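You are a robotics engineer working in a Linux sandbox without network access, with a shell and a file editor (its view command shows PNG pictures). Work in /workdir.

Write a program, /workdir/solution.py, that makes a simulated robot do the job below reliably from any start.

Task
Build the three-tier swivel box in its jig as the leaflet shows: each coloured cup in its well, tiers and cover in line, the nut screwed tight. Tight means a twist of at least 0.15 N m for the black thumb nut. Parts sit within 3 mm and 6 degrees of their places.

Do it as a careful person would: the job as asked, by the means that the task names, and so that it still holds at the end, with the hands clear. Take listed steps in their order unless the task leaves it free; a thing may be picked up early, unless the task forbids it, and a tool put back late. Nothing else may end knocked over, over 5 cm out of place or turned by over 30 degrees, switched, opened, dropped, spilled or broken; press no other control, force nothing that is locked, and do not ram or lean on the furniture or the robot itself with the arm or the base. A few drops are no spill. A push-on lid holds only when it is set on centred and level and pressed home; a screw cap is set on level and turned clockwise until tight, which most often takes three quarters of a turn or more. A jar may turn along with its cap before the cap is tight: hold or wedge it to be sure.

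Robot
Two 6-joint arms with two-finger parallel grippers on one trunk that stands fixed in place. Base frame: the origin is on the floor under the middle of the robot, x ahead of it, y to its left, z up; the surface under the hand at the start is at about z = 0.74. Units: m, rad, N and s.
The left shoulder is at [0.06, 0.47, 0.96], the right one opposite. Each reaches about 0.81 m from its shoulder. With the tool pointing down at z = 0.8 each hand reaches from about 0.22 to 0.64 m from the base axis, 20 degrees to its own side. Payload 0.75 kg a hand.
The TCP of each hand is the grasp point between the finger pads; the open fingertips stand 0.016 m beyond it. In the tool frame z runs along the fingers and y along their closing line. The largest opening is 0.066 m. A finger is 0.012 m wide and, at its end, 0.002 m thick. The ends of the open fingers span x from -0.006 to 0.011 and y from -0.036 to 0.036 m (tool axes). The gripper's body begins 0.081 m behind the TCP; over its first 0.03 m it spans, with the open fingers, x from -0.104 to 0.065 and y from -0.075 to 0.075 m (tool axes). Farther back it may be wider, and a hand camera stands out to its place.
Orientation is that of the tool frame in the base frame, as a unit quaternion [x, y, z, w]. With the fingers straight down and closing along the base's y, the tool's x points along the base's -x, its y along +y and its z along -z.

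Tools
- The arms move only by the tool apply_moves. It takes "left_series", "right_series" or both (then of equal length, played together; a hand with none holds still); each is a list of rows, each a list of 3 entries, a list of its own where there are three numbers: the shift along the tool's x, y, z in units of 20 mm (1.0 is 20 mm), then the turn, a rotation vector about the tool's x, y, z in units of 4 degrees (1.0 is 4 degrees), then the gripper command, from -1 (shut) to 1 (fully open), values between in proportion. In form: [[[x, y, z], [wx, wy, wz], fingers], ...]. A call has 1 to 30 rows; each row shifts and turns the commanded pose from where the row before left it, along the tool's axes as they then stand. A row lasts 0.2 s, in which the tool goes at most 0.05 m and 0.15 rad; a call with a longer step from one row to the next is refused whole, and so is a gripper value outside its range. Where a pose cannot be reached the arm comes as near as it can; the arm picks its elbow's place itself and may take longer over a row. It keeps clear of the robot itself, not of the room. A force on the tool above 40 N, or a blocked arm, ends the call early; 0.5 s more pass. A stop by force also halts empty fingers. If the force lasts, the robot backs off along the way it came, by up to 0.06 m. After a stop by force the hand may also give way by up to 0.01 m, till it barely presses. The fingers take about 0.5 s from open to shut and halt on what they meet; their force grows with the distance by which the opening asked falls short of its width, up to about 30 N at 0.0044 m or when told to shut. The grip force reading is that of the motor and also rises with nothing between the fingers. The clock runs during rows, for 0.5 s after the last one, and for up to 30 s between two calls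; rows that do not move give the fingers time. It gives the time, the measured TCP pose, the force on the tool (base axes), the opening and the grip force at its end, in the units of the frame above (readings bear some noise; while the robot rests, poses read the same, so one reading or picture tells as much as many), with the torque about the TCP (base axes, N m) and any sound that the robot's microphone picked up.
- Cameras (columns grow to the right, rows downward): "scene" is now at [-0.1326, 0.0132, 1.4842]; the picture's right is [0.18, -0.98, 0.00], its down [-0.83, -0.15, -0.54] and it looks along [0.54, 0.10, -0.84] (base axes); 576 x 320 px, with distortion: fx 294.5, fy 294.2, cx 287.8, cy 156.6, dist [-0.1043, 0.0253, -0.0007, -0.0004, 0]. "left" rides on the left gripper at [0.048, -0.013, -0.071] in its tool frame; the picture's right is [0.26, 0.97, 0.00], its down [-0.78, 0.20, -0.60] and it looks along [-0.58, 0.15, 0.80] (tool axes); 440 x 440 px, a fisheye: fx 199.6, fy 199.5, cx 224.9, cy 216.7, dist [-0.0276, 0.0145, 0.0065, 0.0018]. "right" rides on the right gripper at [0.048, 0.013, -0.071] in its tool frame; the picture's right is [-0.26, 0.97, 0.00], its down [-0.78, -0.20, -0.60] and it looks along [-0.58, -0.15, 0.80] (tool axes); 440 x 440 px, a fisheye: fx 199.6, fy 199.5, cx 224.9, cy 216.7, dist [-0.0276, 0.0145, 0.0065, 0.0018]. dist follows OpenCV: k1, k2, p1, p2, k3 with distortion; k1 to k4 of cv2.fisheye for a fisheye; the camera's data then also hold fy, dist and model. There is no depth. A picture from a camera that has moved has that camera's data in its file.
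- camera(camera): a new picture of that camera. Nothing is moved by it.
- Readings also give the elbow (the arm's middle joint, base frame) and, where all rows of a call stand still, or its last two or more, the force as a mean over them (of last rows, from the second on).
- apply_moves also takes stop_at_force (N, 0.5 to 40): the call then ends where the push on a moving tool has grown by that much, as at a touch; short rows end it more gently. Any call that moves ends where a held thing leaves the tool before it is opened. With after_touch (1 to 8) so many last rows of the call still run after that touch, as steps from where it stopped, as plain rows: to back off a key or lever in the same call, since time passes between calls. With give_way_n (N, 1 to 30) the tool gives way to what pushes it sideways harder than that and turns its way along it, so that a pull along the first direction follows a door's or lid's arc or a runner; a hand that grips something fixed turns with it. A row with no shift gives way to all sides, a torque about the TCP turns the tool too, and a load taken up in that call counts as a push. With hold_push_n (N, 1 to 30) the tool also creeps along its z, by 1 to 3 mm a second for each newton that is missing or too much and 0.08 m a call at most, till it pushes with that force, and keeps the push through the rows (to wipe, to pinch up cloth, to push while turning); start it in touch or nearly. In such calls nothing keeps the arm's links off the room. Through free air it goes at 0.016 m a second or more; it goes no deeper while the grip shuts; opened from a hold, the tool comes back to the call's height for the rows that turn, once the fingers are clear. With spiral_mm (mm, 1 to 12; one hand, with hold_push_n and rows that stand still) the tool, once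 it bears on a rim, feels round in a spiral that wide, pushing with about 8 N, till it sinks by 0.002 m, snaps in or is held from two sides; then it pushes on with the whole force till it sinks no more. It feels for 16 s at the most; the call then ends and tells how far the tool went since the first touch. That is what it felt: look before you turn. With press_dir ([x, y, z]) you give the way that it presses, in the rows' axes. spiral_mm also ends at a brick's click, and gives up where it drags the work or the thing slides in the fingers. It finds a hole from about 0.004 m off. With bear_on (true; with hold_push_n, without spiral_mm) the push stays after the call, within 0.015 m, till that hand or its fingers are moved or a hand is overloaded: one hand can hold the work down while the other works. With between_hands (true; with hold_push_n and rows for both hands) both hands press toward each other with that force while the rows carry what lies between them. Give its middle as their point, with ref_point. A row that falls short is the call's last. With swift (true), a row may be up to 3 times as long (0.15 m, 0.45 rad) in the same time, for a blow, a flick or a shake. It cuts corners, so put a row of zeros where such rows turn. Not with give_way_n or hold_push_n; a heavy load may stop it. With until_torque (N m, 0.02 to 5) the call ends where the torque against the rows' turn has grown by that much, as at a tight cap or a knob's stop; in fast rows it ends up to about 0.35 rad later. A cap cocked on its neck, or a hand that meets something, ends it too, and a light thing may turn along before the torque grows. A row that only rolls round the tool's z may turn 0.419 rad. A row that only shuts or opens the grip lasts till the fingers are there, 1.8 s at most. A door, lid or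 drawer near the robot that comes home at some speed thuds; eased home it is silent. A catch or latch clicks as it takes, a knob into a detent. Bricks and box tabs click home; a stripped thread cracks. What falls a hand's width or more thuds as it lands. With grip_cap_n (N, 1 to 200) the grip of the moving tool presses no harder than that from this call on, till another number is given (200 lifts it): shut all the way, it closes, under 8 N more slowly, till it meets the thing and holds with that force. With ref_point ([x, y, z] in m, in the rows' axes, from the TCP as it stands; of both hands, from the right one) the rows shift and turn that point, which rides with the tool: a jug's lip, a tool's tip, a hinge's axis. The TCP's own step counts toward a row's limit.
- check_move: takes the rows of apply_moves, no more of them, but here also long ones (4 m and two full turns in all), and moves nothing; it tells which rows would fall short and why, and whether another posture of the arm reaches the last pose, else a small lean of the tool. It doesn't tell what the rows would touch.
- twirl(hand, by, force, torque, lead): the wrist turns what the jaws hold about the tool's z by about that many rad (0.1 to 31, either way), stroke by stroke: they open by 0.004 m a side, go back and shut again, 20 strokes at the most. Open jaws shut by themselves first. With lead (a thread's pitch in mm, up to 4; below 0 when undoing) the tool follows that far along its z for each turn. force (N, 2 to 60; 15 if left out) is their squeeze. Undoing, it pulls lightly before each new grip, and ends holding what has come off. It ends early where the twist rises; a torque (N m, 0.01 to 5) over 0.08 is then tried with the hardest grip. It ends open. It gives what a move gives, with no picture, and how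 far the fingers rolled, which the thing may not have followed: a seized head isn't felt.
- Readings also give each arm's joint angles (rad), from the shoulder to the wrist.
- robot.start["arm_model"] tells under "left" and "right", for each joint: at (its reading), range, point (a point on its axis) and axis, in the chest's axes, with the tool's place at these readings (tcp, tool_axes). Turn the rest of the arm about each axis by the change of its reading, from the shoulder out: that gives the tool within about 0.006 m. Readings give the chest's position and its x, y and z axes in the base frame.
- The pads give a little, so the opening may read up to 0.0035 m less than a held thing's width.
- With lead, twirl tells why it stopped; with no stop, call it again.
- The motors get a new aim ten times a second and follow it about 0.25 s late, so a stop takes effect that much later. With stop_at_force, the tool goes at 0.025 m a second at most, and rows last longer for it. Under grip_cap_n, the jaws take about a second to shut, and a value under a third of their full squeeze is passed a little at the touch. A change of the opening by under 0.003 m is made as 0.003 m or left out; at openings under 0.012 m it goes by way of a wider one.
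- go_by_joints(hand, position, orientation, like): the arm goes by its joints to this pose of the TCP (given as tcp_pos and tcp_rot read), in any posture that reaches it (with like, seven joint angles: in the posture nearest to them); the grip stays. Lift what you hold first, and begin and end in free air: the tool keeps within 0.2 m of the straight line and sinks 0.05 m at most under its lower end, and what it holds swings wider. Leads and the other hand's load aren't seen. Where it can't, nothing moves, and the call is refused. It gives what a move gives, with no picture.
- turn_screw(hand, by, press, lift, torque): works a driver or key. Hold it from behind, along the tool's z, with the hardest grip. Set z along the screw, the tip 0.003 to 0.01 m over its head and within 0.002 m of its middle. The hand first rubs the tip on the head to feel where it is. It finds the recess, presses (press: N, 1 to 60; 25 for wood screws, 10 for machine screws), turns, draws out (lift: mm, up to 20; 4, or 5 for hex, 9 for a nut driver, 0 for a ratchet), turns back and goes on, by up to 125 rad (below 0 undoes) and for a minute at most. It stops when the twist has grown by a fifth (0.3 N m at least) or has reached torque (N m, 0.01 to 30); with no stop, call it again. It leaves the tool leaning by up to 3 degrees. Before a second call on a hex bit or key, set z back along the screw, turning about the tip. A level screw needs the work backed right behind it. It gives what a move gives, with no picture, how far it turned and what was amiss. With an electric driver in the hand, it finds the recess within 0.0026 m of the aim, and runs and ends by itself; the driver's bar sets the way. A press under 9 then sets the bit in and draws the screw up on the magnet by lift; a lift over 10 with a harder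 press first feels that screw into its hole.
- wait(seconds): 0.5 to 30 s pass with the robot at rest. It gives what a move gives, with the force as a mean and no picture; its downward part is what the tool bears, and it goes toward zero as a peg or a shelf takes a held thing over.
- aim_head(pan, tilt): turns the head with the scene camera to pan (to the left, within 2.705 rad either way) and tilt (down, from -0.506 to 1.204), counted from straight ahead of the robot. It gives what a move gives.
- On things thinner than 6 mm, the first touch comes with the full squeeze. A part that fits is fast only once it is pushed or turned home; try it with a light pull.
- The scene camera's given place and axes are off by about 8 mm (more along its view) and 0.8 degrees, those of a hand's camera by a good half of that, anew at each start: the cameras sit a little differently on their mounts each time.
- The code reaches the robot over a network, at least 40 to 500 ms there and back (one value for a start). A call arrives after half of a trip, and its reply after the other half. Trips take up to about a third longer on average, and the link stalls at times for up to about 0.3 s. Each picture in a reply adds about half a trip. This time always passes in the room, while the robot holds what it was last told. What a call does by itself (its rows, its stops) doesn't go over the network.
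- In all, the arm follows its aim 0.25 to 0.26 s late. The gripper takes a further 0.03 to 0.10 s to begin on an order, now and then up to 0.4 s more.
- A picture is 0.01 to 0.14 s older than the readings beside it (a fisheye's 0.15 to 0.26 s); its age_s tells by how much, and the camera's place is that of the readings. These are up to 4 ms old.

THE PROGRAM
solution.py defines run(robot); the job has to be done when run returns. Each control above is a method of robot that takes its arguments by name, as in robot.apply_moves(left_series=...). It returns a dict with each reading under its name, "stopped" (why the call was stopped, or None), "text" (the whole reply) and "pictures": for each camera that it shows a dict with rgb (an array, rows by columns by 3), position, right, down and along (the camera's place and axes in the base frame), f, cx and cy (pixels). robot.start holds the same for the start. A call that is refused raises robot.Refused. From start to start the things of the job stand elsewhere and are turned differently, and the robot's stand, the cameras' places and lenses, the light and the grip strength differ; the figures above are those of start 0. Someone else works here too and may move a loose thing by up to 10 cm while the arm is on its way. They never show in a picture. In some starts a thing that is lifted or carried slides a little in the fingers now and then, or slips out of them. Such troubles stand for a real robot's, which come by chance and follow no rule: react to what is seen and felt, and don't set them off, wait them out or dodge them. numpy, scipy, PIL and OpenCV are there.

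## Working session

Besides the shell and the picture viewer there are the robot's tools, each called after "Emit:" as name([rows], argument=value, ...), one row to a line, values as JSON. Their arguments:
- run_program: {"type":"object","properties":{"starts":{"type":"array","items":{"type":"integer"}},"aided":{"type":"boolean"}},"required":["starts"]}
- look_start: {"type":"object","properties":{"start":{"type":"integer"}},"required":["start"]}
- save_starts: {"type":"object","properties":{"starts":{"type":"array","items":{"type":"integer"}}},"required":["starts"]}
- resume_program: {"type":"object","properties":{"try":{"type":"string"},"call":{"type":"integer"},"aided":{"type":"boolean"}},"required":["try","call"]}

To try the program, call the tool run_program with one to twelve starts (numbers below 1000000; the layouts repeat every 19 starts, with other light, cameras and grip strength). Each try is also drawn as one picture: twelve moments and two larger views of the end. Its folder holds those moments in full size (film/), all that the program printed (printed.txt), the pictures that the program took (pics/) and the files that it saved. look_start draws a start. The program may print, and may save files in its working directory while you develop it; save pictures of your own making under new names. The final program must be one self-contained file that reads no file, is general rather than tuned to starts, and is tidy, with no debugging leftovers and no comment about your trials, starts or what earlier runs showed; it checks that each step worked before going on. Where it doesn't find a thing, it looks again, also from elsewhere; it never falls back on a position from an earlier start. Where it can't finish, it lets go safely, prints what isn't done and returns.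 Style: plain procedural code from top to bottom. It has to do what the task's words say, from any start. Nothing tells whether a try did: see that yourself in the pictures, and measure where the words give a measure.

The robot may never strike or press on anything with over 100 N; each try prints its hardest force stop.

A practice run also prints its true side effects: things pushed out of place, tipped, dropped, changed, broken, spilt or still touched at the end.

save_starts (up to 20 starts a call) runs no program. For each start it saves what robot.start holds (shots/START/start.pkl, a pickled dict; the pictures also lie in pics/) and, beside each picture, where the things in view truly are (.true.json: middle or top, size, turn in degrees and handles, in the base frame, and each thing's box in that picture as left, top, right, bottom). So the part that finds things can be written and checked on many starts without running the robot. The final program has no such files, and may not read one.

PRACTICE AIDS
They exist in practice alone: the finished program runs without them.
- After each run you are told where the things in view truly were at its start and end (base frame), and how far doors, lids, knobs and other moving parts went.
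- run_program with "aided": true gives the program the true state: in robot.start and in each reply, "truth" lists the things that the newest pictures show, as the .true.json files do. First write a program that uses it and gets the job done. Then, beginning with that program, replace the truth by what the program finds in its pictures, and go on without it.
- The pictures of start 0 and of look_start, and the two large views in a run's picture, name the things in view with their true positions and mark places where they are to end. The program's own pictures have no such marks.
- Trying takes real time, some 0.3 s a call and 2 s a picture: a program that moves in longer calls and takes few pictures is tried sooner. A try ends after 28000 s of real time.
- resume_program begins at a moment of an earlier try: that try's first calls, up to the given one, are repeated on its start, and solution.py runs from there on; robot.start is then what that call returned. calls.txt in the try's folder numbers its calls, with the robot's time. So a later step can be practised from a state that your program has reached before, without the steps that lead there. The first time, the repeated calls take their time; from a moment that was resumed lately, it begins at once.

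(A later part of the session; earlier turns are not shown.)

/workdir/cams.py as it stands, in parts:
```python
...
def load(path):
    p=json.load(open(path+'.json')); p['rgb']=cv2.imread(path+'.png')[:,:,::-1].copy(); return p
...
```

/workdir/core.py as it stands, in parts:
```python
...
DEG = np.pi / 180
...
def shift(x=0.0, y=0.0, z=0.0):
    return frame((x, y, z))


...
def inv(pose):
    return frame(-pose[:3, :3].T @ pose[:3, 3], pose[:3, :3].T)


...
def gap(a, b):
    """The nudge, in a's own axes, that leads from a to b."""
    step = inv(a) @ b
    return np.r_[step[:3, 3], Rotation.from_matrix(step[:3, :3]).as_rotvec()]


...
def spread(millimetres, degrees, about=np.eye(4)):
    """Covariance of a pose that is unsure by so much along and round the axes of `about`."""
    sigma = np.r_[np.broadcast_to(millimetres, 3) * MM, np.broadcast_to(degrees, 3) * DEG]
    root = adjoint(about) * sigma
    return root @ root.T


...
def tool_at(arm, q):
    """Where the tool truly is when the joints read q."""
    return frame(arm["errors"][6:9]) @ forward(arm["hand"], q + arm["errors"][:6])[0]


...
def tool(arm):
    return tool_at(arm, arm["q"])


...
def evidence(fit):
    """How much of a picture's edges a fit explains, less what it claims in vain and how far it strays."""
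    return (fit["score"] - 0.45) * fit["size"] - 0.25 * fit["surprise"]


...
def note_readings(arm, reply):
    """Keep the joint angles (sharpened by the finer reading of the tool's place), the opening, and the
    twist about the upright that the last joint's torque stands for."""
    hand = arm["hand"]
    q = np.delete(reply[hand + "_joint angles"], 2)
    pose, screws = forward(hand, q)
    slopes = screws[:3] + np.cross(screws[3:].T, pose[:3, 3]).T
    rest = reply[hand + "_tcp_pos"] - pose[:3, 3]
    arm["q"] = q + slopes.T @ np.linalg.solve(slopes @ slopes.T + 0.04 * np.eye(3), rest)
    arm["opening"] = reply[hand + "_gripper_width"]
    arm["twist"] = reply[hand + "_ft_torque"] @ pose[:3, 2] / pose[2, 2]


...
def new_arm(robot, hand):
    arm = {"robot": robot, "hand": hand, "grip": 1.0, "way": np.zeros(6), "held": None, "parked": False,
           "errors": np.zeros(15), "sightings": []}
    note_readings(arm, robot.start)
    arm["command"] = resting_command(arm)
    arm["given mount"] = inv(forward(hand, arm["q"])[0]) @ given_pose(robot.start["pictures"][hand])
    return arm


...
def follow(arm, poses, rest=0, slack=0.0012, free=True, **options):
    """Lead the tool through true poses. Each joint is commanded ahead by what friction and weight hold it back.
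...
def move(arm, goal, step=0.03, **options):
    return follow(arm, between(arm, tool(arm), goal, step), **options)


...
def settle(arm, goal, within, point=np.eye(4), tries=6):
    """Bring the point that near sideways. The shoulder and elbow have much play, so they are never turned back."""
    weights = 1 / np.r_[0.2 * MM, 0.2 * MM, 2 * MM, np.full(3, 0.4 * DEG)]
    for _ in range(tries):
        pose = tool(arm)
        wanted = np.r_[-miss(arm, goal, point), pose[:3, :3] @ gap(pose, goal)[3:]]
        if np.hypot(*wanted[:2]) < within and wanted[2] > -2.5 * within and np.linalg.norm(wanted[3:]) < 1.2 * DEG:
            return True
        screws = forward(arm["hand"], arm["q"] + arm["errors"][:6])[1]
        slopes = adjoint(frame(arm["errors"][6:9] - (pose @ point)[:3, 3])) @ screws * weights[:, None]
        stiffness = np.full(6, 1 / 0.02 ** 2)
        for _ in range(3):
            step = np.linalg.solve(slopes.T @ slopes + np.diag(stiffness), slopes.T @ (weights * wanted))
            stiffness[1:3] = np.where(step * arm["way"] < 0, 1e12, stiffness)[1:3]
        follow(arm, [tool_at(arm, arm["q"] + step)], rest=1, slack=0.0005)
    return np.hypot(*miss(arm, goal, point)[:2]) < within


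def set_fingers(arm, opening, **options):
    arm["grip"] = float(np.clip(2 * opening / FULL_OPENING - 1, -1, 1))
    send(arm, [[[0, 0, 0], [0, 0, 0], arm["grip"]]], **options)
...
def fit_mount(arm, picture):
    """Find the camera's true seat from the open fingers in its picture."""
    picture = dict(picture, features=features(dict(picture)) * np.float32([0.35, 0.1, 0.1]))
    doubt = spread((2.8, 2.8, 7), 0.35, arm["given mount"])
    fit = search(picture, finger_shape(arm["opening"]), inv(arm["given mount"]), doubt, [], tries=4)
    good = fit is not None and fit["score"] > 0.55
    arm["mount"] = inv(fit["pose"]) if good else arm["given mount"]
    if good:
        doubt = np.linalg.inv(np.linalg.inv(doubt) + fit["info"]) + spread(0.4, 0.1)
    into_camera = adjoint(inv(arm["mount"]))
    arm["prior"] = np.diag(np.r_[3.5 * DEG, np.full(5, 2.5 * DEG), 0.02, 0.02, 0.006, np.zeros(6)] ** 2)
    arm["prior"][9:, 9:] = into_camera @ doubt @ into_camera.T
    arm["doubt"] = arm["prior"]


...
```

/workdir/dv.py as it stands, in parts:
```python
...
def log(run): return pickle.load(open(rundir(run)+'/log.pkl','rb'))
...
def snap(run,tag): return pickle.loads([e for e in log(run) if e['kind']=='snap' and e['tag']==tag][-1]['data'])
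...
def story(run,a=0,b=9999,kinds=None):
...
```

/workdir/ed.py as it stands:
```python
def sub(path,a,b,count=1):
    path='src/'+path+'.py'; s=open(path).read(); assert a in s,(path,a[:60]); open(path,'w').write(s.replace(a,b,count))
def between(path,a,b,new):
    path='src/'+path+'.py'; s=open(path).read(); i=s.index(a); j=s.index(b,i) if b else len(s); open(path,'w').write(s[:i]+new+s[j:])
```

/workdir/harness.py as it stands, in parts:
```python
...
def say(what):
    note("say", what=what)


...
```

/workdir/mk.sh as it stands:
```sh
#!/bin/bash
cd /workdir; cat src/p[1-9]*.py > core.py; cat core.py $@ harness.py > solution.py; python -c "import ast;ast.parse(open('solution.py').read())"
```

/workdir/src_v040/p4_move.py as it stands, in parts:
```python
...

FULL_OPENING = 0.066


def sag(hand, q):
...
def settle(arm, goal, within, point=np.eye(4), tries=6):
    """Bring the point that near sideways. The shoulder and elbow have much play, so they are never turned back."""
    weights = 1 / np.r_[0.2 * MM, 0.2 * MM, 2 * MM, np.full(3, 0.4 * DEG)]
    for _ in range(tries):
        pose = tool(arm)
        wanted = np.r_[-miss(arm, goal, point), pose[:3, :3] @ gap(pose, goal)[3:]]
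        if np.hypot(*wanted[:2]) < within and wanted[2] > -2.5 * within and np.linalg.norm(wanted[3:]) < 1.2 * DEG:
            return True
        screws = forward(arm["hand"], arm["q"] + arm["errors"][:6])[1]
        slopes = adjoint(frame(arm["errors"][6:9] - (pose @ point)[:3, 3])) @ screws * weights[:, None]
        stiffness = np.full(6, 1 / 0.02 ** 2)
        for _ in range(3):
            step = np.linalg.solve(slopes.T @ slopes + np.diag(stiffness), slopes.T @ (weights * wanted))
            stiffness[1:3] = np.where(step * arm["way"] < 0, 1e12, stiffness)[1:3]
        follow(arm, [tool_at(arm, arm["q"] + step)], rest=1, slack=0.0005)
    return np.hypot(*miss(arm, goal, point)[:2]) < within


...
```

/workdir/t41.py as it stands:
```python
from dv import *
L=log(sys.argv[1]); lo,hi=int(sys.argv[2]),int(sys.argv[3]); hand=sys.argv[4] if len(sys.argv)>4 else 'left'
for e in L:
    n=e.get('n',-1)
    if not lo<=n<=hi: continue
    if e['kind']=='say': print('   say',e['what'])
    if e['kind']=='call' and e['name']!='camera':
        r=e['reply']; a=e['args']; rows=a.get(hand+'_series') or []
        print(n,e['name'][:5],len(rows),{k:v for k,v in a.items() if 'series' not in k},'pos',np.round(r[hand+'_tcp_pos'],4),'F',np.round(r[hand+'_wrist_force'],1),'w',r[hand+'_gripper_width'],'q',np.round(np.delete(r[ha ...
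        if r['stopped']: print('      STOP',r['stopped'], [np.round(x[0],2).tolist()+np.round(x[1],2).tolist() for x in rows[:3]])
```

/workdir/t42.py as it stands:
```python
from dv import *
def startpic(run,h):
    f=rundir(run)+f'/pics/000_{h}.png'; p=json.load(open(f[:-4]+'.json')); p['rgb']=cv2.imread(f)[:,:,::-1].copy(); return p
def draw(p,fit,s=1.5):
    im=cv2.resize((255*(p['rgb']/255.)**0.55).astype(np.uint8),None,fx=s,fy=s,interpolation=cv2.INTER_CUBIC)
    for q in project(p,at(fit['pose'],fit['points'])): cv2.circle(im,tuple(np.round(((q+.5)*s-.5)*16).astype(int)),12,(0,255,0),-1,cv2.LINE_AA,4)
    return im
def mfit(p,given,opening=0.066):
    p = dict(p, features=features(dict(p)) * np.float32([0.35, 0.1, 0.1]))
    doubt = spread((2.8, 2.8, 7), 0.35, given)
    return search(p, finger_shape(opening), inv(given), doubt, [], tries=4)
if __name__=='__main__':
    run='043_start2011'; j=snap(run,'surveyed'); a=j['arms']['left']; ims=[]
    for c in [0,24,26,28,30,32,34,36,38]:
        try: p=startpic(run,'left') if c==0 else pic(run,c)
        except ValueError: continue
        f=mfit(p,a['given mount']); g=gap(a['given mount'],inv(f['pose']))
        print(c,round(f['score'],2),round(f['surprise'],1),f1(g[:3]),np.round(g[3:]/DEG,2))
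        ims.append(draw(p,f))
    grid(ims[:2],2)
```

View /workdir/v/a.png

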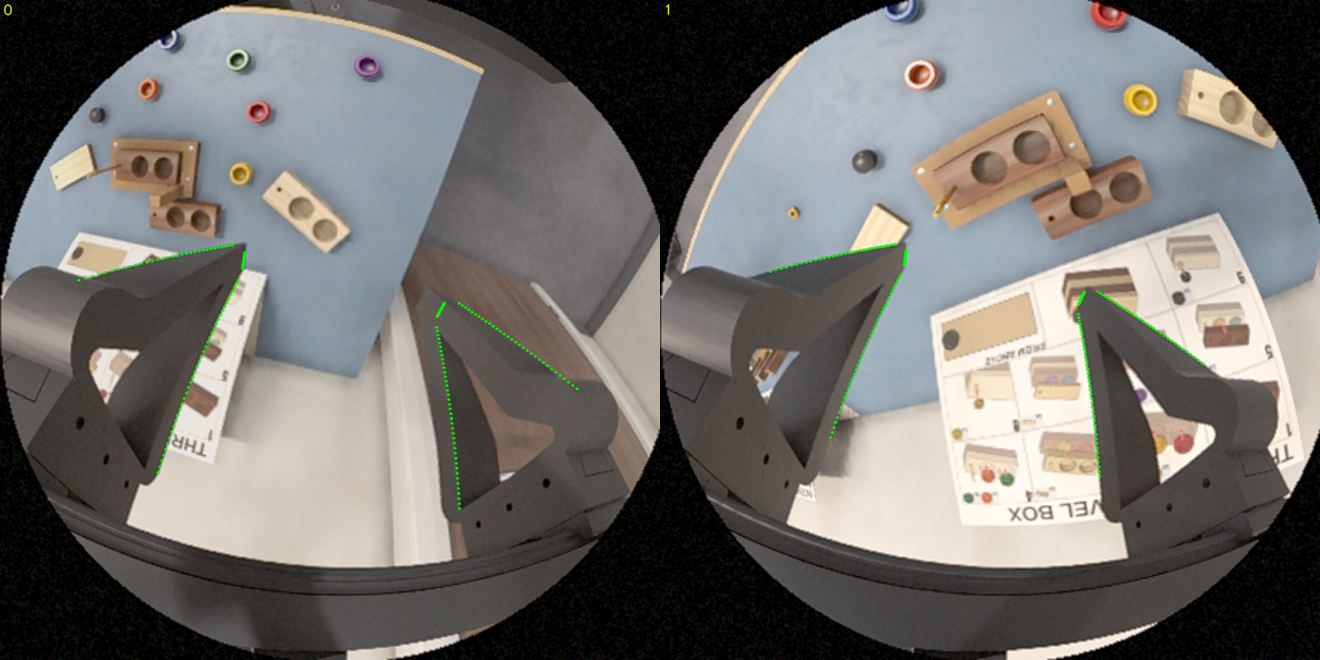

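```bash
cd /workdir; cat > t43.py <<'EOF'
from t42 import *
from multiprocessing import Pool
G={h:a['given mount'] for h,a in snap('043_start2011','surveyed')['arms'].items()}
def one(d):
    out=[]
    for h in G:
        fs=sorted(glob.glob(d+f'/pics/*_{h}.png'),key=lambda f:int(os.path.basename(f).split('_')[0]))[:5]; R=[]
        for f in fs:
            p=json.load(open(f[:-4]+'.json')); p['rgb']=cv2.imread(f)[:,:,::-1].copy()
            t=mfit(p,G[h]); R.append(np.r_[t['score'],evidence(t),gap(G[h],inv(t['pose']))])
        out.append((d,h,np.array(R)))
    return out
if __name__=='__main__':
    D=[d for d in sorted(glob.glob('runs/0[234]*')) if len(glob.glob(d+'/pics/*.png'))>60 and os.path.exists(d+'/pics/000_left.png')]
    D=list({d.split('_')[1]:d for d in D}.values()); print(len(D))
    with Pool(2) as P: R=sum(P.map(one,D),[])
    pickle.dump(R,open('mounts.pkl','wb'))
EOF
OMP_NUM_THREADS=1 timeout 550 python t43.py; python - <<'EOF'
from dv import *
R=pickle.load(open('mounts.pkl','rb'))
dev0=[];devb=[];devall=[]
for d,h,r in R:
    med=np.median(r[:,2:5],0); e=np.linalg.norm(r[:,2:5]-med,axis=1)*1000
    dev0.append(e[0]); devb.append(e[r[:,1].argmax()]); devall+=list(e[1:])
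    if e.max()>1.5: print(d,h,np.round(e,1),np.round(r[:,0],2),np.round(r[:,1]))
for n,x in(('start',dev0),('best',devb),('later',devall)): print(n,len(x),np.round(np.percentile(x,[50,90,99,100]),2))
EOF
```

```text
86
runs/022_start252 left [0.2 8.4 0.3 0.3 0. ] [0.88 0.84 0.87 0.87 0.88] [59. 53. 58. 58. 60.]
runs/036_start1021 right [ 0.2  0.2 11.   0.4  0.1] [0.86 0.87 0.62 0.86 0.85] [54. 56. 20. 55. 53.]
runs/043_start2011 left [14.3  0.2  0.   0.   0.4] [0.72 0.88 0.87 0.85 0.88] [36. 59. 58. 54. 59.]
start 172 [ 0.22  0.47  0.96 14.28]
best 172 [0.22 0.36 0.51 0.58]
later 688 [ 0.21  0.37  0.58 11.04]
```

```bash
cd /workdir; cat > t44.py <<'EOF'
from dv import *
import collections
F=collections.defaultdict(list); big=[]
for d in sorted(sum((glob.glob('runs/%s*'%a) for a in sys.argv[1:]),[])):
    r=d[5:]
    if not os.path.exists(d+'/log.pkl'): continue
    last=None; name=None
    for e in log(r):
        if e['kind']=='leg': name=e['name'].split()[-1]
        if e['kind']=='call' and e['name']=='apply_moves':
            h=[k for k in e['args'] if k.endswith('_series')][0][:-7]; last=e['reply'][h+'_wrist_force']
            if np.linalg.norm(last)>32 or e['reply']['stopped']: big.append((r,e['n'],name,np.round(last).tolist(),bool(e['reply']['stopped'])))
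        if e['kind']=='grasp': F[name].append((last[2],np.linalg.norm(last),e['miss'][2]*1000))
for k,v in F.items():
    v=np.array(v); print(k,len(v),'Fz',np.round(np.percentile(v[:,0],[1,50,90,99,100]),1),'|F|',np.round(np.percentile(v[:,1],[50,90,99,100]),1),'miss z',np.round(np.percentile(v[:,2],[1,50,90,99,100]),1))
print(len(big)); 
for b in big[:40]: print(b)
EOF
python t44.py 03 040
```

```text
None 44 Fz [-6.4  2.   4.4  6.   6.4] |F| [10.  22.8 31.  31.2] miss z [-6.7 -1.   0.9  2.7  3.4]
cup 255 Fz [1.9 5.  6.6 7.8 8.7] |F| [ 8.3 19.2 24.9 27.7] miss z [-3.8  0.   1.5  2.9  3.5]
tier 113 Fz [2.1 4.8 6.1 7.1 7.7] |F| [ 6.7 18.8 26.3 27.7] miss z [-4.1  0.3  1.7  3.   3.1]
cover 47 Fz [2.8 5.1 6.4 7.2 7.4] |F| [ 7.5 14.8 21.9 25.4] miss z [-1.7  0.3  2.1  3.2  3.3]
collar 48 Fz [ 2.7  5.4  7.2 10.4 10.6] |F| [10.3 20.6 23.5 23.8] miss z [-1.6  0.2  1.6  2.6  3.1]
nut 931 Fz [-6.6  0.2  3.7  6.2  6.8] |F| [15.3 29.3 32.2 34.2] miss z [-7.  -0.2  1.2  2.8  5.4]
179
('032_start280', 509, None, [0.0, 1.0, -1.0], True)
('032_start280', 515, None, [1.0, 0.0, -1.0], True)
('032_start280', 521, None, [2.0, 3.0, 0.0], True)
('032_start280', 527, None, [3.0, 4.0, 1.0], True)
('032_start280', 533, None, [3.0, 3.0, 0.0], True)
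('032_start280', 539, None, [3.0, 4.0, 1.0], True)
('032_start280', 545, None, [3.0, 4.0, 0.0], True)
('033_start1003', 356, 'nut', [25.0, 22.0, -3.0], False)
('033_start1003', 389, 'nut', [23.0, 23.0, 0.0], False)
('033_start1003', 515, 'nut', [-12.0, -12.0, -2.0], True)
('033_start1003', 526, 'nut', [-12.0, -15.0, 0.0], True)
('033_start1005', 366, 'nut', [26.0, 19.0, -4.0], False)
('033_start1008', 342, 'nut', [23.0, 23.0, -0.0], False)
('033_start1008', 346, 'nut', [24.0, 24.0, -4.0], False)
('033_start1008', 360, 'nut', [24.0, 23.0, -1.0], False)
('033_start1008', 383, 'nut', [24.0, 22.0, -1.0], False)
('033_start1008', 384, 'nut', [23.0, 23.0, -2.0], False)
('033_start1008', 387, 'nut', [23.0, 22.0, -1.0], False)
('033_start1008', 455, 'nut', [22.0, 23.0, -2.0], False)
('033_start1008', 469, 'nut', [23.0, 24.0, 0.0], False)
('033_start1008', 472, 'nut', [24.0, 23.0, 1.0], False)
('033_start1008', 476, 'nut', [23.0, 23.0, -2.0], False)
('033_start1008', 508, 'nut', [22.0, 23.0, -2.0], False)
('033_start1010', 216, 'tier', [21.0, 24.0, -5.0], False)
('033_start1012', 344, 'nut', [30.0, 14.0, -1.0], False)
('033_start1012', 346, 'nut', [31.0, 15.0, -1.0], False)
('033_start1012', 476, 'nut', [30.0, 16.0, -1.0], False)
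('033_start1012', 478, 'nut', [29.0, 17.0, -2.0], False)
('033_start1012', 496, 'nut', [30.0, 17.0, -5.0], False)
('033_start1012', 497, 'nut', [28.0, 16.0, -5.0], False)
('033_start1012', 512, 'nut', [28.0, 17.0, -2.0], False)
('033_start1012', 519, 'nut', [16.0, 13.0, 3.0], True)
('033_start1012', 526, 'nut', [28.0, 16.0, -2.0], False)
('033_start1012', 542, 'nut', [30.0, 16.0, 0.0], False)
('033_start1012', 543, 'nut', [28.0, 16.0, 0.0], False)
('034_start1011', 159, None, [-24.0, -19.0, 10.0], False)
('034_start1011', 161, None, [-25.0, -20.0, 10.0], False)
('034_start1011', 171, None, [-26.0, -18.0, 11.0], False)
('035_start1003', 358, 'nut', [23.0, 23.0, -0.0], False)
('035_start1003', 478, 'nut', [23.0, 25.0, -5.0], False)
```

```bash
cd /workdir; grep -n "settle(" src/*.py; python - <<'EOF'
from ed import *
sub('p5_calib','''    """Find the camera's true seat from the open fingers in its picture."""''','''    """Find the camera's true seat from the open fingers in its picture; the clearest picture so far counts."""''')
sub('p5_calib','''    good = fit is not None and fit["score"] > 0.55
    arm["mount"] = inv(fit["pose"]) if good else arm["given mount"]
    if good:
        doubt = np.linalg.inv(np.linalg.inv(doubt) + fit["info"]) + spread(0.4, 0.1)
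''','''    if fit and fit["score"] > 0.55:
        arm["finger fits"].append(fit)
    best = max(arm["finger fits"], key=evidence, default=None)
    arm["mount"] = inv(best["pose"]) if best else arm["given mount"]
    if best:
        doubt = np.linalg.inv(np.linalg.inv(doubt) + best["info"]) + spread(0.4, 0.1)
''')
sub('p4_move','''"errors": np.zeros(15), "sightings": []}''','''"errors": np.zeros(15), "sightings": [], "finger fits": []}''')
sub('p4_move','''    """Keep the joint angles (sharpened by the finer reading of the tool's place), the opening, and the
    twist about the upright that the last joint's torque stands for."""''','''    """Keep the joint angles (sharpened by the finer reading of the tool's place), the opening, the upward
    force, and the twist about the upright that the last joint's torque stands for."""''')
sub('p4_move','''    arm["twist"] = reply''','''    arm["borne"] = reply[hand + "_wrist_force"][2]
    arm["twist"] = reply''')
sub('p4_move','''    """Bring the point that near sideways. The shoulder and elbow have much play, so they are never turned back."""
''','''    """Bring the point that near sideways. The shoulder and elbow have much play, so they are never turned back.

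    A hand that comes to bear on something eases off and stays there.
    """
''')
sub('p4_move','''        follow(arm, [tool_at(arm, arm["q"] + step)], rest=1, slack=0.0005)
''','''        follow(arm, [tool_at(arm, arm["q"] + step)], rest=1, slack=0.0005)
        if arm["borne"] > 16:
            say("BEARING%.0f" % arm["borne"])  # dbg
            move(arm, shift(z=0.002) @ tool(arm), rest=1)
            break
''')
EOF
./mk.sh; diff -r src src_v040 | head -60; cat > t45.py <<'EOF'
from dv import *
# upward force after every two-row (settle) call
v=[]
for d in sorted(sum((glob.glob('runs/%s*'%a) for a in sys.argv[1:]),[])):
    r=d[5:]
    if not os.path.exists(d+'/log.pkl'): continue
    name=None
    for e in log(r):
        if e['kind']=='leg': name=e['name']
        if e['kind']=='call' and e['name']=='apply_moves':
            k=[k for k in e['args'] if k.endswith('_series')][0]; f=e['reply'][k[:-7]+'_wrist_force'][2]
            if len(e['args'][k])==2 and len(e['args'])==1: v.append((f,r,e['n'],name))
v.sort(key=lambda x:-x[0]); print(len(v), sum(x[0]>16 for x in v)); print(v[:14])
EOF
python t45.py 036 037 040
```

```text
src/p4_move.py:124:def settle(arm, goal, within, point=np.eye(4), tries=6):
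src/p9a_hand.py:59:    settle(arm, part["pose"] @ grasp, 1.3 * MM, tries=3)
src/p9b_box.py:73:    settle(arm, shift(z=0.018) @ touch, MM, tries=3)
src/p9b_box.py:91:    settle(arm, shift(z=0.011) @ goal, 0.9 * MM, cup["in hand"])
src/p9b_box.py:148:        settle(arm, shift(z=0.005) @ aim @ inv(part["in hand"]), 0.5 * MM, part["in hand"] @ hole)
src/p9b_box.py:209:        settle(arm, part["pose"] @ leg["grasp"], MM, tries=3)
src/p9c_nut.py:69:        settle(arm, goal, 0.8 * MM, inv(grasp), 3)
diff -r src/p4_move.py src_v040/p4_move.py
19,20c19,20
<     """Keep the joint angles (sharpened by the finer reading of the tool's place), the opening, the upward
<     force, and the twist about the upright that the last joint's torque stands for."""
---
>     """Keep the joint angles (sharpened by the finer reading of the tool's place), the opening, and the
>     twist about the upright that the last joint's torque stands for."""
28d27
<     arm["borne"] = reply[hand + "_wrist_force"][2]
39c38
<            "errors": np.zeros(15), "sightings": [], "finger fits": []}
---
>            "errors": np.zeros(15), "sightings": []}
126,129c125
<     """Bring the point that near sideways. The shoulder and elbow have much play, so they are never turned back.
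< 
<     A hand that comes to bear on something eases off and stays there.
<     """
---
>     """Bring the point that near sideways. The shoulder and elbow have much play, so they are never turned back."""
143,146d138
<         if arm["borne"] > 16:
<             say("BEARING%.0f" % arm["borne"])  # dbg
<             move(arm, shift(z=0.002) @ tool(arm), rest=1)
<             break
diff -r src/p5_calib.py src_v040/p5_calib.py
5c5
<     """Find the camera's true seat from the open fingers in its picture; the clearest picture so far counts."""
---
>     """Find the camera's true seat from the open fingers in its picture."""
9,14c9,12
<     if fit and fit["score"] > 0.55:
<         arm["finger fits"].append(fit)
<     best = max(arm["finger fits"], key=evidence, default=None)
<     arm["mount"] = inv(best["pose"]) if best else arm["given mount"]
<     if best:
<         doubt = np.linalg.inv(np.linalg.inv(doubt) + best["info"]) + spread(0.4, 0.1)
---
>     good = fit is not None and fit["score"] > 0.55
>     arm["mount"] = inv(fit["pose"]) if good else arm["given mount"]
>     if good:
>         doubt = np.linalg.inv(np.linalg.inv(doubt) + fit["info"]) + spread(0.4, 0.1)
2726 0
[(10.6, '036_start1015', 347, 'collar'), (8.7, '037_start1026', 310, 'nut'), (8.5, '040_start1040', 300, 'collar'), (7.8, '040_start1040', 301, 'collar'), (7.7, '040_start1041', 66, 'yellow cup'), (7.6, '036_start1018', 282, 'collar'), (7.4, '036_start1017', 268, 'collar'), (7.4, '036_start1018', 283, 'collar'), (7.2, '037_start1026', 226, 'purple cup'), (7.1, '037_start1033', 300, 'collar'), (7.1, '040_start1037', 275, 'purple cup'), (7.0, '036_start1019', 208, 'orange cup'), (7.0, '037_start1034', 312, 'collar'), (6.9, '037_start1027', 60, 'yellow cup')]
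```

Emit:
run_program(starts=[2011], aided=true)

```text
start 2011: the program ran to its end; ended at 1021 s after 609 calls; force stops 3, the hardest at 40 N; side effects: none; picture: runs/044_start2011/film.png
truly, at the start (base frame, m): pale tier middle [0.482, 0.345, 0.751], turned -120.0 degrees; dark tier middle [0.527, 0.151, 0.751], turned -88.0 degrees; swivel cover middle [0.463, -0.117, 0.746], turned -69.0 degrees; little lacquered cup middle [0.354, 0.247, 0.748], turned 155.0 degrees; little lacquered cup middle [0.447, 0.24, 0.748], turned 127.0 degrees; little lacquered cup middle [0.284, 0.202, 0.748], turned 110.0 degrees; little lacquered cup middle [0.329, 0.063, 0.748], turned -83.0 degrees; little lacquered cup middle [0.253, 0.085, 0.748], turned 105.0 degrees; little lacquered cup middle [0.261, 0.368, 0.748], turned 154.0 degrees; brass collar middle [0.349, -0.185, 0.744], turned 122.0 degrees; black thumb nut middle [0.368, -0.044, 0.752], turned -110.0 degrees; bottom tier middle [0.45, 0.08, 0.793], turned -90.0 degrees
truly, at the end (base frame, m): pale tier middle [0.45, 0.081, 0.778], turned -90.0 degrees; dark tier middle [0.45, 0.081, 0.801], turned -90.0 degrees; swivel cover middle [0.45, 0.081, 0.819], turned -90.0 degrees; brass collar middle [0.449, 0.031, 0.829], turned 141.0 degrees; black thumb nut middle [0.45, 0.03, 0.845], turned -153.0 degrees; stepped roof middle [0.35, -0.54, 0.769], turned -90.0 degrees; grooved post middle [0.5, -0.412, 0.797], turned -90.0 degrees; grooved post middle [0.5, -0.477, 0.797], turned 0.0 degrees; grooved post middle [0.5, -0.542, 0.797], turned -90.0 degrees; post holder middle [0.5, -0.51, 0.75], turned -90.0 degrees; grooved post middle [0.5, -0.607, 0.797], turned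 -180.0 degrees
!! 53 stopped in row 2 (left hand): the force on the tool passed its limit a []
!! 135 stopped in row 2 (left hand): the force on the tool passed its limit a []
!! 254 stopped in row 2 (left hand): the force on the tool passed its limit a []
The box is built and the nut is tight.
calls 609 t 1021.4 cpu 64 MB 297
```

```bash
cd /workdir; python - <<'EOF'
from dv import *
story('044_start2011',0,420)
EOF
python t41.py 044_start2011 47 58 | cut -c1-330;  python t41.py 044_start2011 132 138 | cut -c1-330; python t41.py 044_start2011 251 257 | cut -c1-330
```

```text
 missing []
38 red cup l  t0 c0.2: p0.22/6.3,-0.1 LOST
46 red cup l  t0 c0.2: p0.86/1.0,-1.2 p0.82/0.6,0.4 BEARING23 p0.78/0.2,0.3 G[-0.6,-1.8,7.0] L@64[0.4,0.4,11.5] D[1.9,0.2,4.9] D[1.9,0.0,4.9] home0.86[0.3,-1.2,0.8]
69 yellow cup l  t6 c0.3: p0.88/3.6,0.1 p0.87/0.7,1.2 BEARING22 p0.87/0.3,0.4 G[-0.2,0.2,3.5] L@91[-0.6,0.4,14.1] D[1.3,-2.3,7.1] D[1.7,-2.8,7.0] home0.83[1.6,-1.3,1.4]
96 pale tier l  t-18 c2.2: p0.85/2.9,-0.1 p0.80/0.5,-0.2 BEARING19 p0.82/0.2,-0.2 G[2.2,0.4,3.3] L@114[-0.2,-0.2,4.2] dip5.4/[-1.5,0.1,-5.6] D[-0.8,-0.6,59.4] D[-0.6,-0.7,48.4] D[-0.3,-0.7,38.0] D[-0.7,-0.8,27.2] D[-0.3,-1.0,17.0] D[-0.1,-0.8,7.2] D[0.0,-1.0,0.8] D[-0.0,-0.9,0.4] seat0.78[-0.8,0.4,0.4],3.7
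128 green cup l  t0 c0.1: p0.80/1.3,-1.3 p0.82/0.6,-0.7 BEARING23 p0.81/0.2,0.4 G[-2.0,-0.3,5.0] p0.80/0.7,0.2 L@148[-0.3,0.1,10.2] D[2.9,-3.0,5.8] D[3.7,-3.7,5.7] home0.88[2.3,0.2,0.5]
153 orange cup l  t6 c0.1: p0.86/1.1,-0.3 p0.78/0.4,0.5 BEARING18 p0.78/0.4,0.4 G[-0.0,-0.1,2.8] p0.78/2.2,-0.1 L@173[-0.8,-0.2,10.7] D[-0.2,-1.3,8.3] D[-0.0,-1.7,8.4] home0.88[1.7,-1.0,1.0]
178 dark tier l STAGE t0 c2.3: p0.75/2.1,0.2 p0.74/0.3,0.0 p0.71/0.3,0.3 G[1.2,1.6,2.6]
193 dark tier l  t-18 c2.1: p0.82/3.3,-0.6 p0.79/0.3,-0.1 p0.79/0.1,0.2 G[-1.7,-0.3,2.6] L@211[-0.2,0.0,0.9] dip2.2/[-2.2,1.5,-2.0] dip7.4/[-1.2,1.0,-7.3] D[-0.8,-1.5,34.8] D[-0.2,-1.5,24.6] D[-0.3,-1.8,14.9] D[0.4,-1.4,4.6] D[0.0,-1.5,0.8] D[-0.0,-1.4,0.6] seat0.75[-0.2,0.8,-0.4],3.9
225 blue cup l  t0 c0.1: p0.84/2.5,-1.1 p0.82/0.8,-0.6 BEARING22 p0.78/0.8,0.4 G[-0.8,-1.5,4.2] p0.77/1.2,-0.6 L@242[-0.0,-0.8,11.7] D[1.1,-1.8,7.3] D[2.0,-2.7,7.5] home0.88[0.8,-0.6,1.1]
247 purple cup l  t-6 c0.4: p0.77/1.7,-1.4 p0.78/0.7,-0.8 BEARING30 p0.78/0.4,0.1 G[-2.5,0.0,4.1] p0.70/1.1,-0.2 L@269[-0.2,0.5,9.8] D[1.9,-0.6,7.3] D[2.2,-0.8,7.3] home0.87[0.0,-0.5,0.8]
274 cover r  t30 c2.4: p0.87/0.3,1.1 p0.85/0.0,-0.0 p0.84/0.2,0.0 G[-0.7,-0.8,0.2] L@293[-0.2,-0.1,2.8] dip4.0/[0.2,-0.3,-2.9] dip5.5/[0.1,-0.9,-5.8] D[0.5,0.6,16.5] D[0.5,0.5,9.5] D[0.4,0.5,3.8] D[0.2,0.4,1.9] D[0.4,0.5,0.5] seat0.88[0.5,-0.5,0.9],3.4
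307 collar r  t24 c3.5: p0.69/1.5,0.6 p0.75/1.0,1.3 p0.80/0.1,0.3 G[-0.3,1.0,0.3] L@325[0.3,0.1,1.5] dip7.3/[-1.3,-0.6,-7.1] D[1.2,1.6,0.5] D[1.4,1.5,0.4] D[2.2,2.0,0.4] seat0.79[-1.4,0.8,1.6],113.8
335 nut l  t18 c0.9: p0.86/2.6,-0.1 p0.76/0.2,0.5 BEARING18 p0.74/0.2,0.3 G[-1.2,-1.1,4.1] L@357[-0.4,-0.3,4.7] dip0.5/[-0.6,0.5,-0.8] L@365[0.4,-0.3,5.2] dip1.7/[0.9,0.2,-2.4] dip3.6/[0.7,1.7,-4.2] seat0.88[1.8,1.2,-0.2],43.6 
screw l t18 130 | 0.0 G[-0.3,-0.2,-1.3] -0.04 0.03 0.00 | 0.4 G[0.9,0.9,-0.8] -0.03 0.03 0.03 | 0.7 G[0.1,0.3,-0.4] 0.01 0.00 0.03 | 1.1 G[0.5,0.3,0.4] 0.09 0.05 0.09 | 1.4 G[0.1,0.6,0.1] 0.02 0.03 0.04 | 1.8 G[0.7,-0.1,0.1] -0.02 -0.04 0.05
47 apply 1 {} pos [0.3779 0.2538 0.9001] F [-2.1 -0.7  2.8] w 0.049 q [ 0.61  0.23  1.82 -0.04  1.14  0.  ]
48 apply 11 {} pos [0.3371 0.1922 0.7936] F [ 4.1 -3.4  5.4] w 0.049 q [ 0.8   0.46  1.88 -0.04  0.85  0.04]
50 apply 5 {} pos [0.3369 0.1911 0.7635] F [ 2.2 -2.6  4.6] w 0.049 q [ 0.8   0.53  1.89 -0.04  0.76  0.04]
52 apply 5 {} pos [0.3362 0.191  0.7561] F [-15.9  14.8  18.3] w 0.049 q [ 0.8   0.55  1.89 -0.03  0.74  0.03]
53 apply 2 {} pos [0.3361 0.1911 0.756 ] F [-0.2 -0.1  3.1] w 0.049 q [ 0.8   0.55  1.89 -0.03  0.74  0.03]
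      STOP stopped in row 2 (left hand): the force on the tool passed its limit at 40 N (the readings are from after the stop); the commanded pose is now the measured one [[-0.07, 0.02, 0.28, -0.05, 0.0, -0.03], [0.0, 0.0, 0.0, 0.0, 0.0, 0.0]]
54 apply 2 {} pos [0.3367 0.1908 0.7562] F [-11.2  11.8  23.2] w 0.049 q [ 0.8   0.55  1.89 -0.04  0.74  0.03]
   say BEARING23
55 apply 2 {} pos [0.3381 0.1894 0.7571] F [-6.2  6.2 -0.7] w 0.049 q [ 0.8   0.55  1.89 -0.04  0.74  0.04]
57 apply 1 {} pos [0.3386 0.1889 0.7574] F [-1.6  0.8  1. ] w 0.0313 q [ 0.8   0.55  1.88 -0.04  0.74  0.04]
58 apply 5 {} pos [0.3394 0.1898 0.772 ] F [-3.6  3.5 -8.4] w 0.0313 q [ 0.8   0.52  1.88 -0.04  0.78  0.04]
132 apply 5 {} pos [0.2875 0.2041 0.7667] F [ 2.3 -4.   5.9] w 0.049 q [ 0.88  0.43  2.08 -0.04  0.67  0.02]
134 apply 5 {} pos [0.2876 0.2032 0.7564] F [-14.4  16.1  21.6] w 0.0489 q [ 0.88  0.46  2.07 -0.04  0.65  0.  ]
135 apply 2 {} pos [0.2874 0.2031 0.7563] F [-0.9  0.   1.4] w 0.0491 q [ 0.88  0.46  2.07 -0.03  0.65  0.  ]
      STOP stopped in row 2 (left hand): the force on the tool passed its limit at 40 N (the readings are from after the stop); the commanded pose is now the measured one [[-0.05, -0.0, 0.22, 0.02, -0.06, -0.24], [0.0, 0.0, 0.0, 0.0, 0.0, 0.0]]
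136 apply 2 {} pos [0.2879 0.2027 0.7564] F [-3.3  2.  22.9] w 0.0489 q [ 0.88  0.46  2.07 -0.03  0.65  0.02]
   say BEARING23
137 apply 2 {} pos [0.2878 0.2027 0.7563] F [-0.2 -2.2 -0.9] w 0.0489 q [ 0.87  0.46  2.07 -0.03  0.65  0.02]
251 apply 5 {} pos [0.2635 0.3697 0.7675] F [ 5.1 -2.9  6.7] w 0.0493 q [ 0.48  0.24  2.47 -0.04  0.58 -0.02]
253 apply 5 {} pos [0.2635 0.3692 0.7573] F [-10.3   5.1  29.9] w 0.0493 q [ 0.48  0.28  2.46 -0.04  0.54 -0.02]
254 apply 2 {} pos [0.2634 0.3692 0.7573] F [-2.  -1.4  5.8] w 0.0493 q [ 0.48  0.28  2.46 -0.04  0.55 -0.03]
      STOP stopped in row 2 (left hand): the force on the tool passed its limit at 40 N (the readings are from after the stop); the commanded pose is now the measured one [[-0.09, 0.02, 0.15, -0.03, -0.09, 0.06], [0.0, 0.0, 0.0, 0.0, 0.0, 0.0]]
255 apply 2 {} pos [0.2635 0.3693 0.7574] F [-4.2  2.8 30.1] w 0.0491 q [ 0.48  0.28  2.46 -0.04  0.54 -0.02]
   say BEARING30
256 apply 2 {} pos [0.2636 0.3693 0.7573] F [ 1.8 -1.7 -3.8] w 0.0498 q [ 0.48  0.28  2.47 -0.04  0.54 -0.02]
```

```bash
cd /workdir; python - <<'EOF'
from ed import *
sub('p4_move','''        if arm["borne"] > 16:
            say("BEARING%.0f" % arm["borne"])  # dbg
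            move(arm, shift(z=0.002) @ tool(arm), rest=1)
            break
''','''    if arm["borne"] > BEARING_FORCE:
        say("BEARING%.0f" % arm["borne"])  # dbg
        move(arm, shift(z=0.002) @ tool(arm), rest=1)
''')
sub('p4_move','''        if np.hypot(*wanted[:2]) < within and wanted[2] > -2.5 * within and np.linalg.norm(wanted[3:]) < 1.2 * DEG:
            return True
''','''        near = np.hypot(*wanted[:2]) < within and wanted[2] > -2.5 * within and np.linalg.norm(wanted[3:]) < 1.2 * DEG
        if near or arm["borne"] > BEARING_FORCE:
            break
''')
sub('p4_move','''FULL_OPENING = 0.066
''','''FULL_OPENING = 0.066
BEARING_FORCE = 15
''')
EOF
./mk.sh; sed -n '/^def settle/,/^def set_fingers/p' src/p4_move.py; cat > t46.py <<'EOF'
from dv import *
v=[]
for d in sorted(sum((glob.glob('runs/%s*'%a) for a in sys.argv[1:]),[])):
    r=d[5:]
    if not os.path.exists(d+'/log.pkl'): continue
    name=None; prev=None
    for e in log(r):
        if e['kind']=='leg': name=e['name']
        if e['kind']=='call' and e['name']=='apply_moves':
            k=[k for k in e['args'] if k.endswith('_series')][0]; f=e['reply'][k[:-7]+'_wrist_force'][2]
            if len(e['args'][k])==2 and len(e['args'])==1 and prev is not None: v.append((prev,r,e['n'],name))
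            prev=f
v.sort(key=lambda x:-x[0]); print(len(v), sum(x[0]>15 for x in v)); print(v[:14])
EOF
python t46.py 036 037 040; sed -n 64,215p src/p9b_box.py
```

```text
def settle(arm, goal, within, point=np.eye(4), tries=6):
    """Bring the point that near sideways. The shoulder and elbow have much play, so they are never turned back.

    A hand that comes to bear on something eases off and stays there.
    """
    weights = 1 / np.r_[0.2 * MM, 0.2 * MM, 2 * MM, np.full(3, 0.4 * DEG)]
    for _ in range(tries):
        pose = tool(arm)
        wanted = np.r_[-miss(arm, goal, point), pose[:3, :3] @ gap(pose, goal)[3:]]
        near = np.hypot(*wanted[:2]) < within and wanted[2] > -2.5 * within and np.linalg.norm(wanted[3:]) < 1.2 * DEG
        if near or arm["borne"] > BEARING_FORCE:
            break
        screws = forward(arm["hand"], arm["q"] + arm["errors"][:6])[1]
        slopes = adjoint(frame(arm["errors"][6:9] - (pose @ point)[:3, 3])) @ screws * weights[:, None]
        stiffness = np.full(6, 1 / 0.02 ** 2)
        for _ in range(3):
            step = np.linalg.solve(slopes.T @ slopes + np.diag(stiffness), slopes.T @ (weights * wanted))
            stiffness[1:3] = np.where(step * arm["way"] < 0, 1e12, stiffness)[1:3]
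        follow(arm, [tool_at(arm, arm["q"] + step)], rest=1, slack=0.0005)
    if arm["borne"] > BEARING_FORCE:
        say("BEARING%.0f" % arm["borne"])  # dbg
        move(arm, shift(z=0.002) @ tool(arm), rest=1)
    return np.hypot(*miss(arm, goal, point)[:2]) < within


def set_fingers(arm, opening, **options):
2726 0
[(9.3, '037_start1027', 60, 'yellow cup'), (8.7, '037_start1026', 311, 'nut'), (8.6, '040_start1036', 97, 'pale tier'), (8.5, '040_start1040', 301, 'collar'), (7.6, '036_start1018', 283, 'collar'), (7.6, '036_start1024', 237, 'purple cup'), (7.6, '037_start1033', 117, 'green cup'), (7.6, '040_start1037', 273, 'purple cup'), (7.5, '040_start1041', 66, 'yellow cup'), (7.4, '036_start1021', 285, 'collar'), (7.4, '037_start1029', 273, 'cover'), (7.4, '040_start1038', 177, 'orange cup'), (7.4, '040_start1039', 149, 'green cup'), (7.3, '037_start1026', 468, 'nut')]


def press_level(arm, seat, pose):
    """Press the high side of a cocked cup down with the shut fingertips."""
    start, high = tool(arm), -pose[:2, 2] / np.hypot(*pose[:2, 2])
    tip = min(FINGERTIP @ start[:3, :3].T, key=lambda corner: corner[2])
    touch = frame(seat[:3, 3] + np.r_[10.5 * high, CUP_PROFILE[-1][1] - 2] * MM - tip, start[:3, :3])
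    set_fingers(arm, 0)
    move(arm, shift(z=0.02) @ touch, 0.008, rest=2)
    settle(arm, shift(z=0.018) @ touch, MM, tries=3)
    move(arm, touch, 0.003, rest=2, free=False)
    note("down", miss=miss(arm, touch))  # dbg
    move(arm, shift(z=0.02) @ touch, 0.008)
    move(arm, start, 0.01, rest=1)
    set_fingers(arm, open_for("cup"))


def lower_cup(job, arm, goal, x, level):
    """Bring the held cup's foot as far into its well as the fingertips allow; gives its seat there."""
    cup = arm["held"]
    move(arm, shift(z=0.015) @ goal @ inv(cup["in hand"]), 0.004, rest=2)
    picture = look_at_box(job, arm)
    if level:
        sight_part(job, arm, picture, job["parts"][SLABS[level - 1]], swivelling("tier", 0.2, 2))
    mouth = frame(in_well(job, x, level)[:3, 3], goal[:3, :3]) @ shift(z=CUP_LEAD * MM)
    lead = np.clip(at(inv(cup["in hand"]), FINGERTIP)[:, 2].min() - 1.5 * MM, 3 * MM, 7 * MM)
    goal = shift(z=-lead) @ mouth @ inv(cup["in hand"])
    settle(arm, shift(z=0.011) @ goal, 0.9 * MM, cup["in hand"])
    note("lined", miss=miss(arm, goal, cup["in hand"]))  # dbg
    for push in (1, 4):
        if miss(arm, goal, cup["in hand"])[2] > 2 * MM:
            move(arm, shift(z=-push * MM) @ goal, 0.004, rest=2, free=False)
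            note("down", miss=miss(arm, goal, cup["in hand"]))  # dbg
    return shift(z=-WELL_DEPTH * MM) @ mouth


def put_in_well(job, arm, name, leg, x, level):
    """Lower the held cup into its well, let go, and see that it sits level there."""
    cup = arm["held"]
    if not bring_over(job, arm, leg, 0.024):
        return False
    seat = lower_cup(job, arm, leg["to"], x, level)
    if holds(arm, "cup"):
        release(arm, SHAPES["cup"]["width"] + 8 * MM)
    else:
        lose(arm, cup)
    cup["pose"] = seat
    return settle_cup(job, arm, name)


def settle_cup(job, arm, name):
    """See that a cup is in its well, and press it level if it is cocked."""
    cup = job["parts"][name]
    for _ in range(5):
        pose = sight_in_well(job, arm, name, cup["pose"])
        if pose is None:
            move(arm, shift(z=0.015) @ tool(arm), 0.01, rest=2)
        elif lean_of(pose) > 12 * DEG:
            press_level(arm, cup["pose"], pose)
        else:
            return True
    if pose is None:
        return lose(arm, cup)
    raise RuntimeError(f"the {name} stays cocked in its well")


def sunk(job, arm):
    """How many millimetres the held part's hole is down the post: the less of what joints and picture tell."""
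    part, picture = arm["held"], take_picture(arm)
    sight_held(arm, picture)
    hole = inv(picture["pose"]) @ picture["tool"] @ part["in hand"] @ hole_of(part["kind"])
    fit = fit_jig(job, arm, picture, spread(1, 0.3))
    jigs = [inv(picture["pose"]) @ job["jig"]] + ([fit["pose"]] if fit else [])
    say("dip%.1f/%s" % (POST_TOP - (inv(jigs[0]) @ hole)[2, 3] / MM, fit and f1((inv(fit["pose"]) @ hole)[:3, 3] - np.array([POST_X, 0, POST_TOP]) * MM)))  # dbg
    return min(POST_TOP - (inv(jig) @ hole)[2, 3] / MM for jig in jigs)


def find_post(job, arm, entry):
    """Dip the held part onto the post's tip until its hole takes it. The post is loose, so a miss is lifted off."""
    part, hole = arm["held"], hole_of(arm["held"]["kind"])
    for along, across in PROBES:
        aim = frame(turn(2, yaw_of(tool(arm)))[:3, :2] @ (along * MM, across * MM)) @ entry
        move(arm, shift(z=0.007) @ aim @ inv(part["in hand"]), 0.004, rest=2)
        look_at_box(job, arm)
        settle(arm, shift(z=0.005) @ aim @ inv(part["in hand"]), 0.5 * MM, part["in hand"] @ hole)
        note("lined", miss=miss(arm, aim @ inv(part["in hand"]), part["in hand"] @ hole))  # dbg
        for push, promising in ((7.5, 0.7), (11, 3), (14, np.inf)):
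            move(arm, shift(z=-push * MM) @ aim @ inv(part["in hand"]), 0.003, rest=2, free=False)
            depth = sunk(job, arm)
            if depth > (NUT_LEAD - 0.8 if part["kind"] == "nut" else 5) or not holds(arm, part["kind"]):
                return
            if depth < promising:
                break
        move(arm, shift(z=0.018) @ entry @ inv(part["in hand"]), 0.008, rest=2)
        look_at_box(job, arm)
    raise RuntimeError(f"the hole of the {part['kind']} does not take the post")


def slide_down(arm, goal):
    """Lower the held part along the post a little at a time, so that it is never forced where it binds."""
    part, hole, tries = arm["held"], hole_of(arm["held"]["kind"]), 3
    left = lambda: miss(arm, goal @ inv(part["in hand"]), part["in hand"] @ hole)[2]
    while tries and left() > 0.5 * MM and holds(arm, part["kind"]):
        before = left()
        height = max(before - 0.013, -0.003 * (4 - tries))
        move(arm, shift(z=height) @ goal @ inv(part["in hand"]), 0.005, rest=2, free=False)
        note("down", miss=miss(arm, goal @ inv(part["in hand"]), part["in hand"] @ hole))  # dbg
        if left() > before - 0.003:
            tries -= 1
            sight_held(arm, take_picture(arm))


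def height_on_post(job, arm, part, heights):
    """Look for a part on the post near each of these heights; gives the height found, or None."""
    kind, picture, fits = part["kind"], look_at_box(job, arm), []
    yaw = yaw_of(inv(job["jig"]) @ part["pose"])
    for height in heights:
        fits.append(fit_part(picture, kind, on_post(job, kind, height, yaw), swivelling(kind, 1.5, 2),
                             blocks_for(job, arm, picture, part)))
    score, part["pose"] = max(fits, key=lambda fit: fit[0])
    say("seat%.2f%s,%.1f" % (score, f1(gap(on_post(job, kind, heights[0]), part["pose"] @ hole_of(kind) @ turn(2, -yaw_of(inv(job["jig"]) @ part["pose"])) @ inv(hole_of(kind)))[:3]), yaw_of(inv(job["jig"]) @ part["pose"]) / DEG))  # dbg
    return (part["pose"][2, 3] - TABLE) / MM if score > 0.5 else None


def put_on_post(job, arm, leg):
    """Thread the held part on the post, take it down, let go, and see that it is down."""
    part, goal = arm["held"], leg["to"]
    kind, seat = part["kind"], (goal[2, 3] - TABLE) / MM
    if not bring_over(job, arm, leg, (POST_TOP - seat + 24) * MM):
        return False
    find_post(job, arm, shift(z=(POST_TOP - seat) * MM) @ goal)
    snapshot("entered", job)  # dbg
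    for _ in range(5):
        if kind != "nut":
            slide_down(arm, goal)
        release(arm, open_for(kind))
        highest = max(seat, (part["pose"][2, 3] - TABLE) / MM)
        height = height_on_post(job, arm, part, np.arange(seat, highest + 5, 4))
        if height is None:
            return lose(arm, part)
        if height < seat + 2:
            part["pose"][2, 3] = goal[2, 3]
            return True
        say("STUCK")  # dbg
        move(arm, part["pose"] @ leg["grasp"], 0.005, rest=2)
        settle(arm, part["pose"] @ leg["grasp"], MM, tries=3)
        shut_on(arm, part)
        sight_held(arm, take_picture(arm))
    raise RuntimeError(f"the {kind} sticks on the post")


def square_up(job):
```

Emit:
run_program(starts=[2011], aided=true)

```text
start 2011: the program ran to its end; ended at 653 s after 368 calls; force stops 0; side effects: sb blue on the floor; sb purple on the floor; picture: runs/045_start2011/film.png
truly, at the start (base frame, m): pale tier middle [0.482, 0.345, 0.751], turned -120.0 degrees; dark tier middle [0.527, 0.151, 0.751], turned -88.0 degrees; swivel cover middle [0.463, -0.117, 0.746], turned -69.0 degrees; little lacquered cup middle [0.354, 0.247, 0.748], turned 155.0 degrees; little lacquered cup middle [0.447, 0.24, 0.748], turned 127.0 degrees; little lacquered cup middle [0.284, 0.202, 0.748], turned 110.0 degrees; little lacquered cup middle [0.329, 0.063, 0.748], turned -83.0 degrees; little lacquered cup middle [0.253, 0.085, 0.748], turned 105.0 degrees; little lacquered cup middle [0.261, 0.368, 0.748], turned 154.0 degrees; brass collar middle [0.349, -0.185, 0.744], turned 122.0 degrees; black thumb nut middle [0.368, -0.044, 0.752], turned -110.0 degrees; bottom tier middle [0.45, 0.08,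 0.793], turned -90.0 degrees
truly, at the end (base frame, m): pale tier middle [0.449, 0.08, 0.778], turned -88.0 degrees; dark tier middle [0.338, -0.018, 0.754], turned 112.0 degrees; swivel cover middle [0.463, -0.117, 0.746], turned -69.0 degrees; little lacquered cup middle [0.448, 0.116, 0.779], turned 172.0 degrees; little lacquered cup middle [0.449, 0.07, 0.779], turned -94.0 degrees; little lacquered cup middle [0.172, 0.18, 0.016], turned -21.0 degrees; brass collar middle [0.349, -0.185, 0.744], turned 122.0 degrees; stepped roof middle [0.35, -0.54, 0.769], turned -90.0 degrees; grooved post middle [0.5, -0.412, 0.797], turned -90.0 degrees; grooved post middle [0.5, -0.477, 0.797], turned 0.0 degrees; grooved post middle [0.5, -0.542, 0.797], turned -90.0 degrees; post holder middle [0.5, -0.51, 0.75], turned -90.0 degrees; grooved post middle [0.5, -0.607, 0.797], turned -180.0 degrees
truly, parts that move: door lever turns from 0 (shut) to 40 (open) degrees: -0 at the start, -0 to -0 on the way, -0 at the end
Traceback (most recent call last):
  File "solution.py", line 1986, in run
    build(job)
    ~~~~~^^^^^
  File "solution.py", line 1939, in build
    install(job, name, x, level)
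    ~~~~~~~^^^^^^^^^^^^^^^^^^^^^
  File "solution.py", line 1912, in install
    part = find(job, name)
  File "solution.py", line 1325, in find
    raise RuntimeError(f"the {name} is nowhere to be seen")
RuntimeError: the purple cup is nowhere to be seen

Stopped: the purple cup is nowhere to be seen. Not done: putting in the purple cup, putting in the cover, putting in the collar, putting in the nut, tightening the nut.
calls 368 t 653.1 cpu 80 MB 297
```

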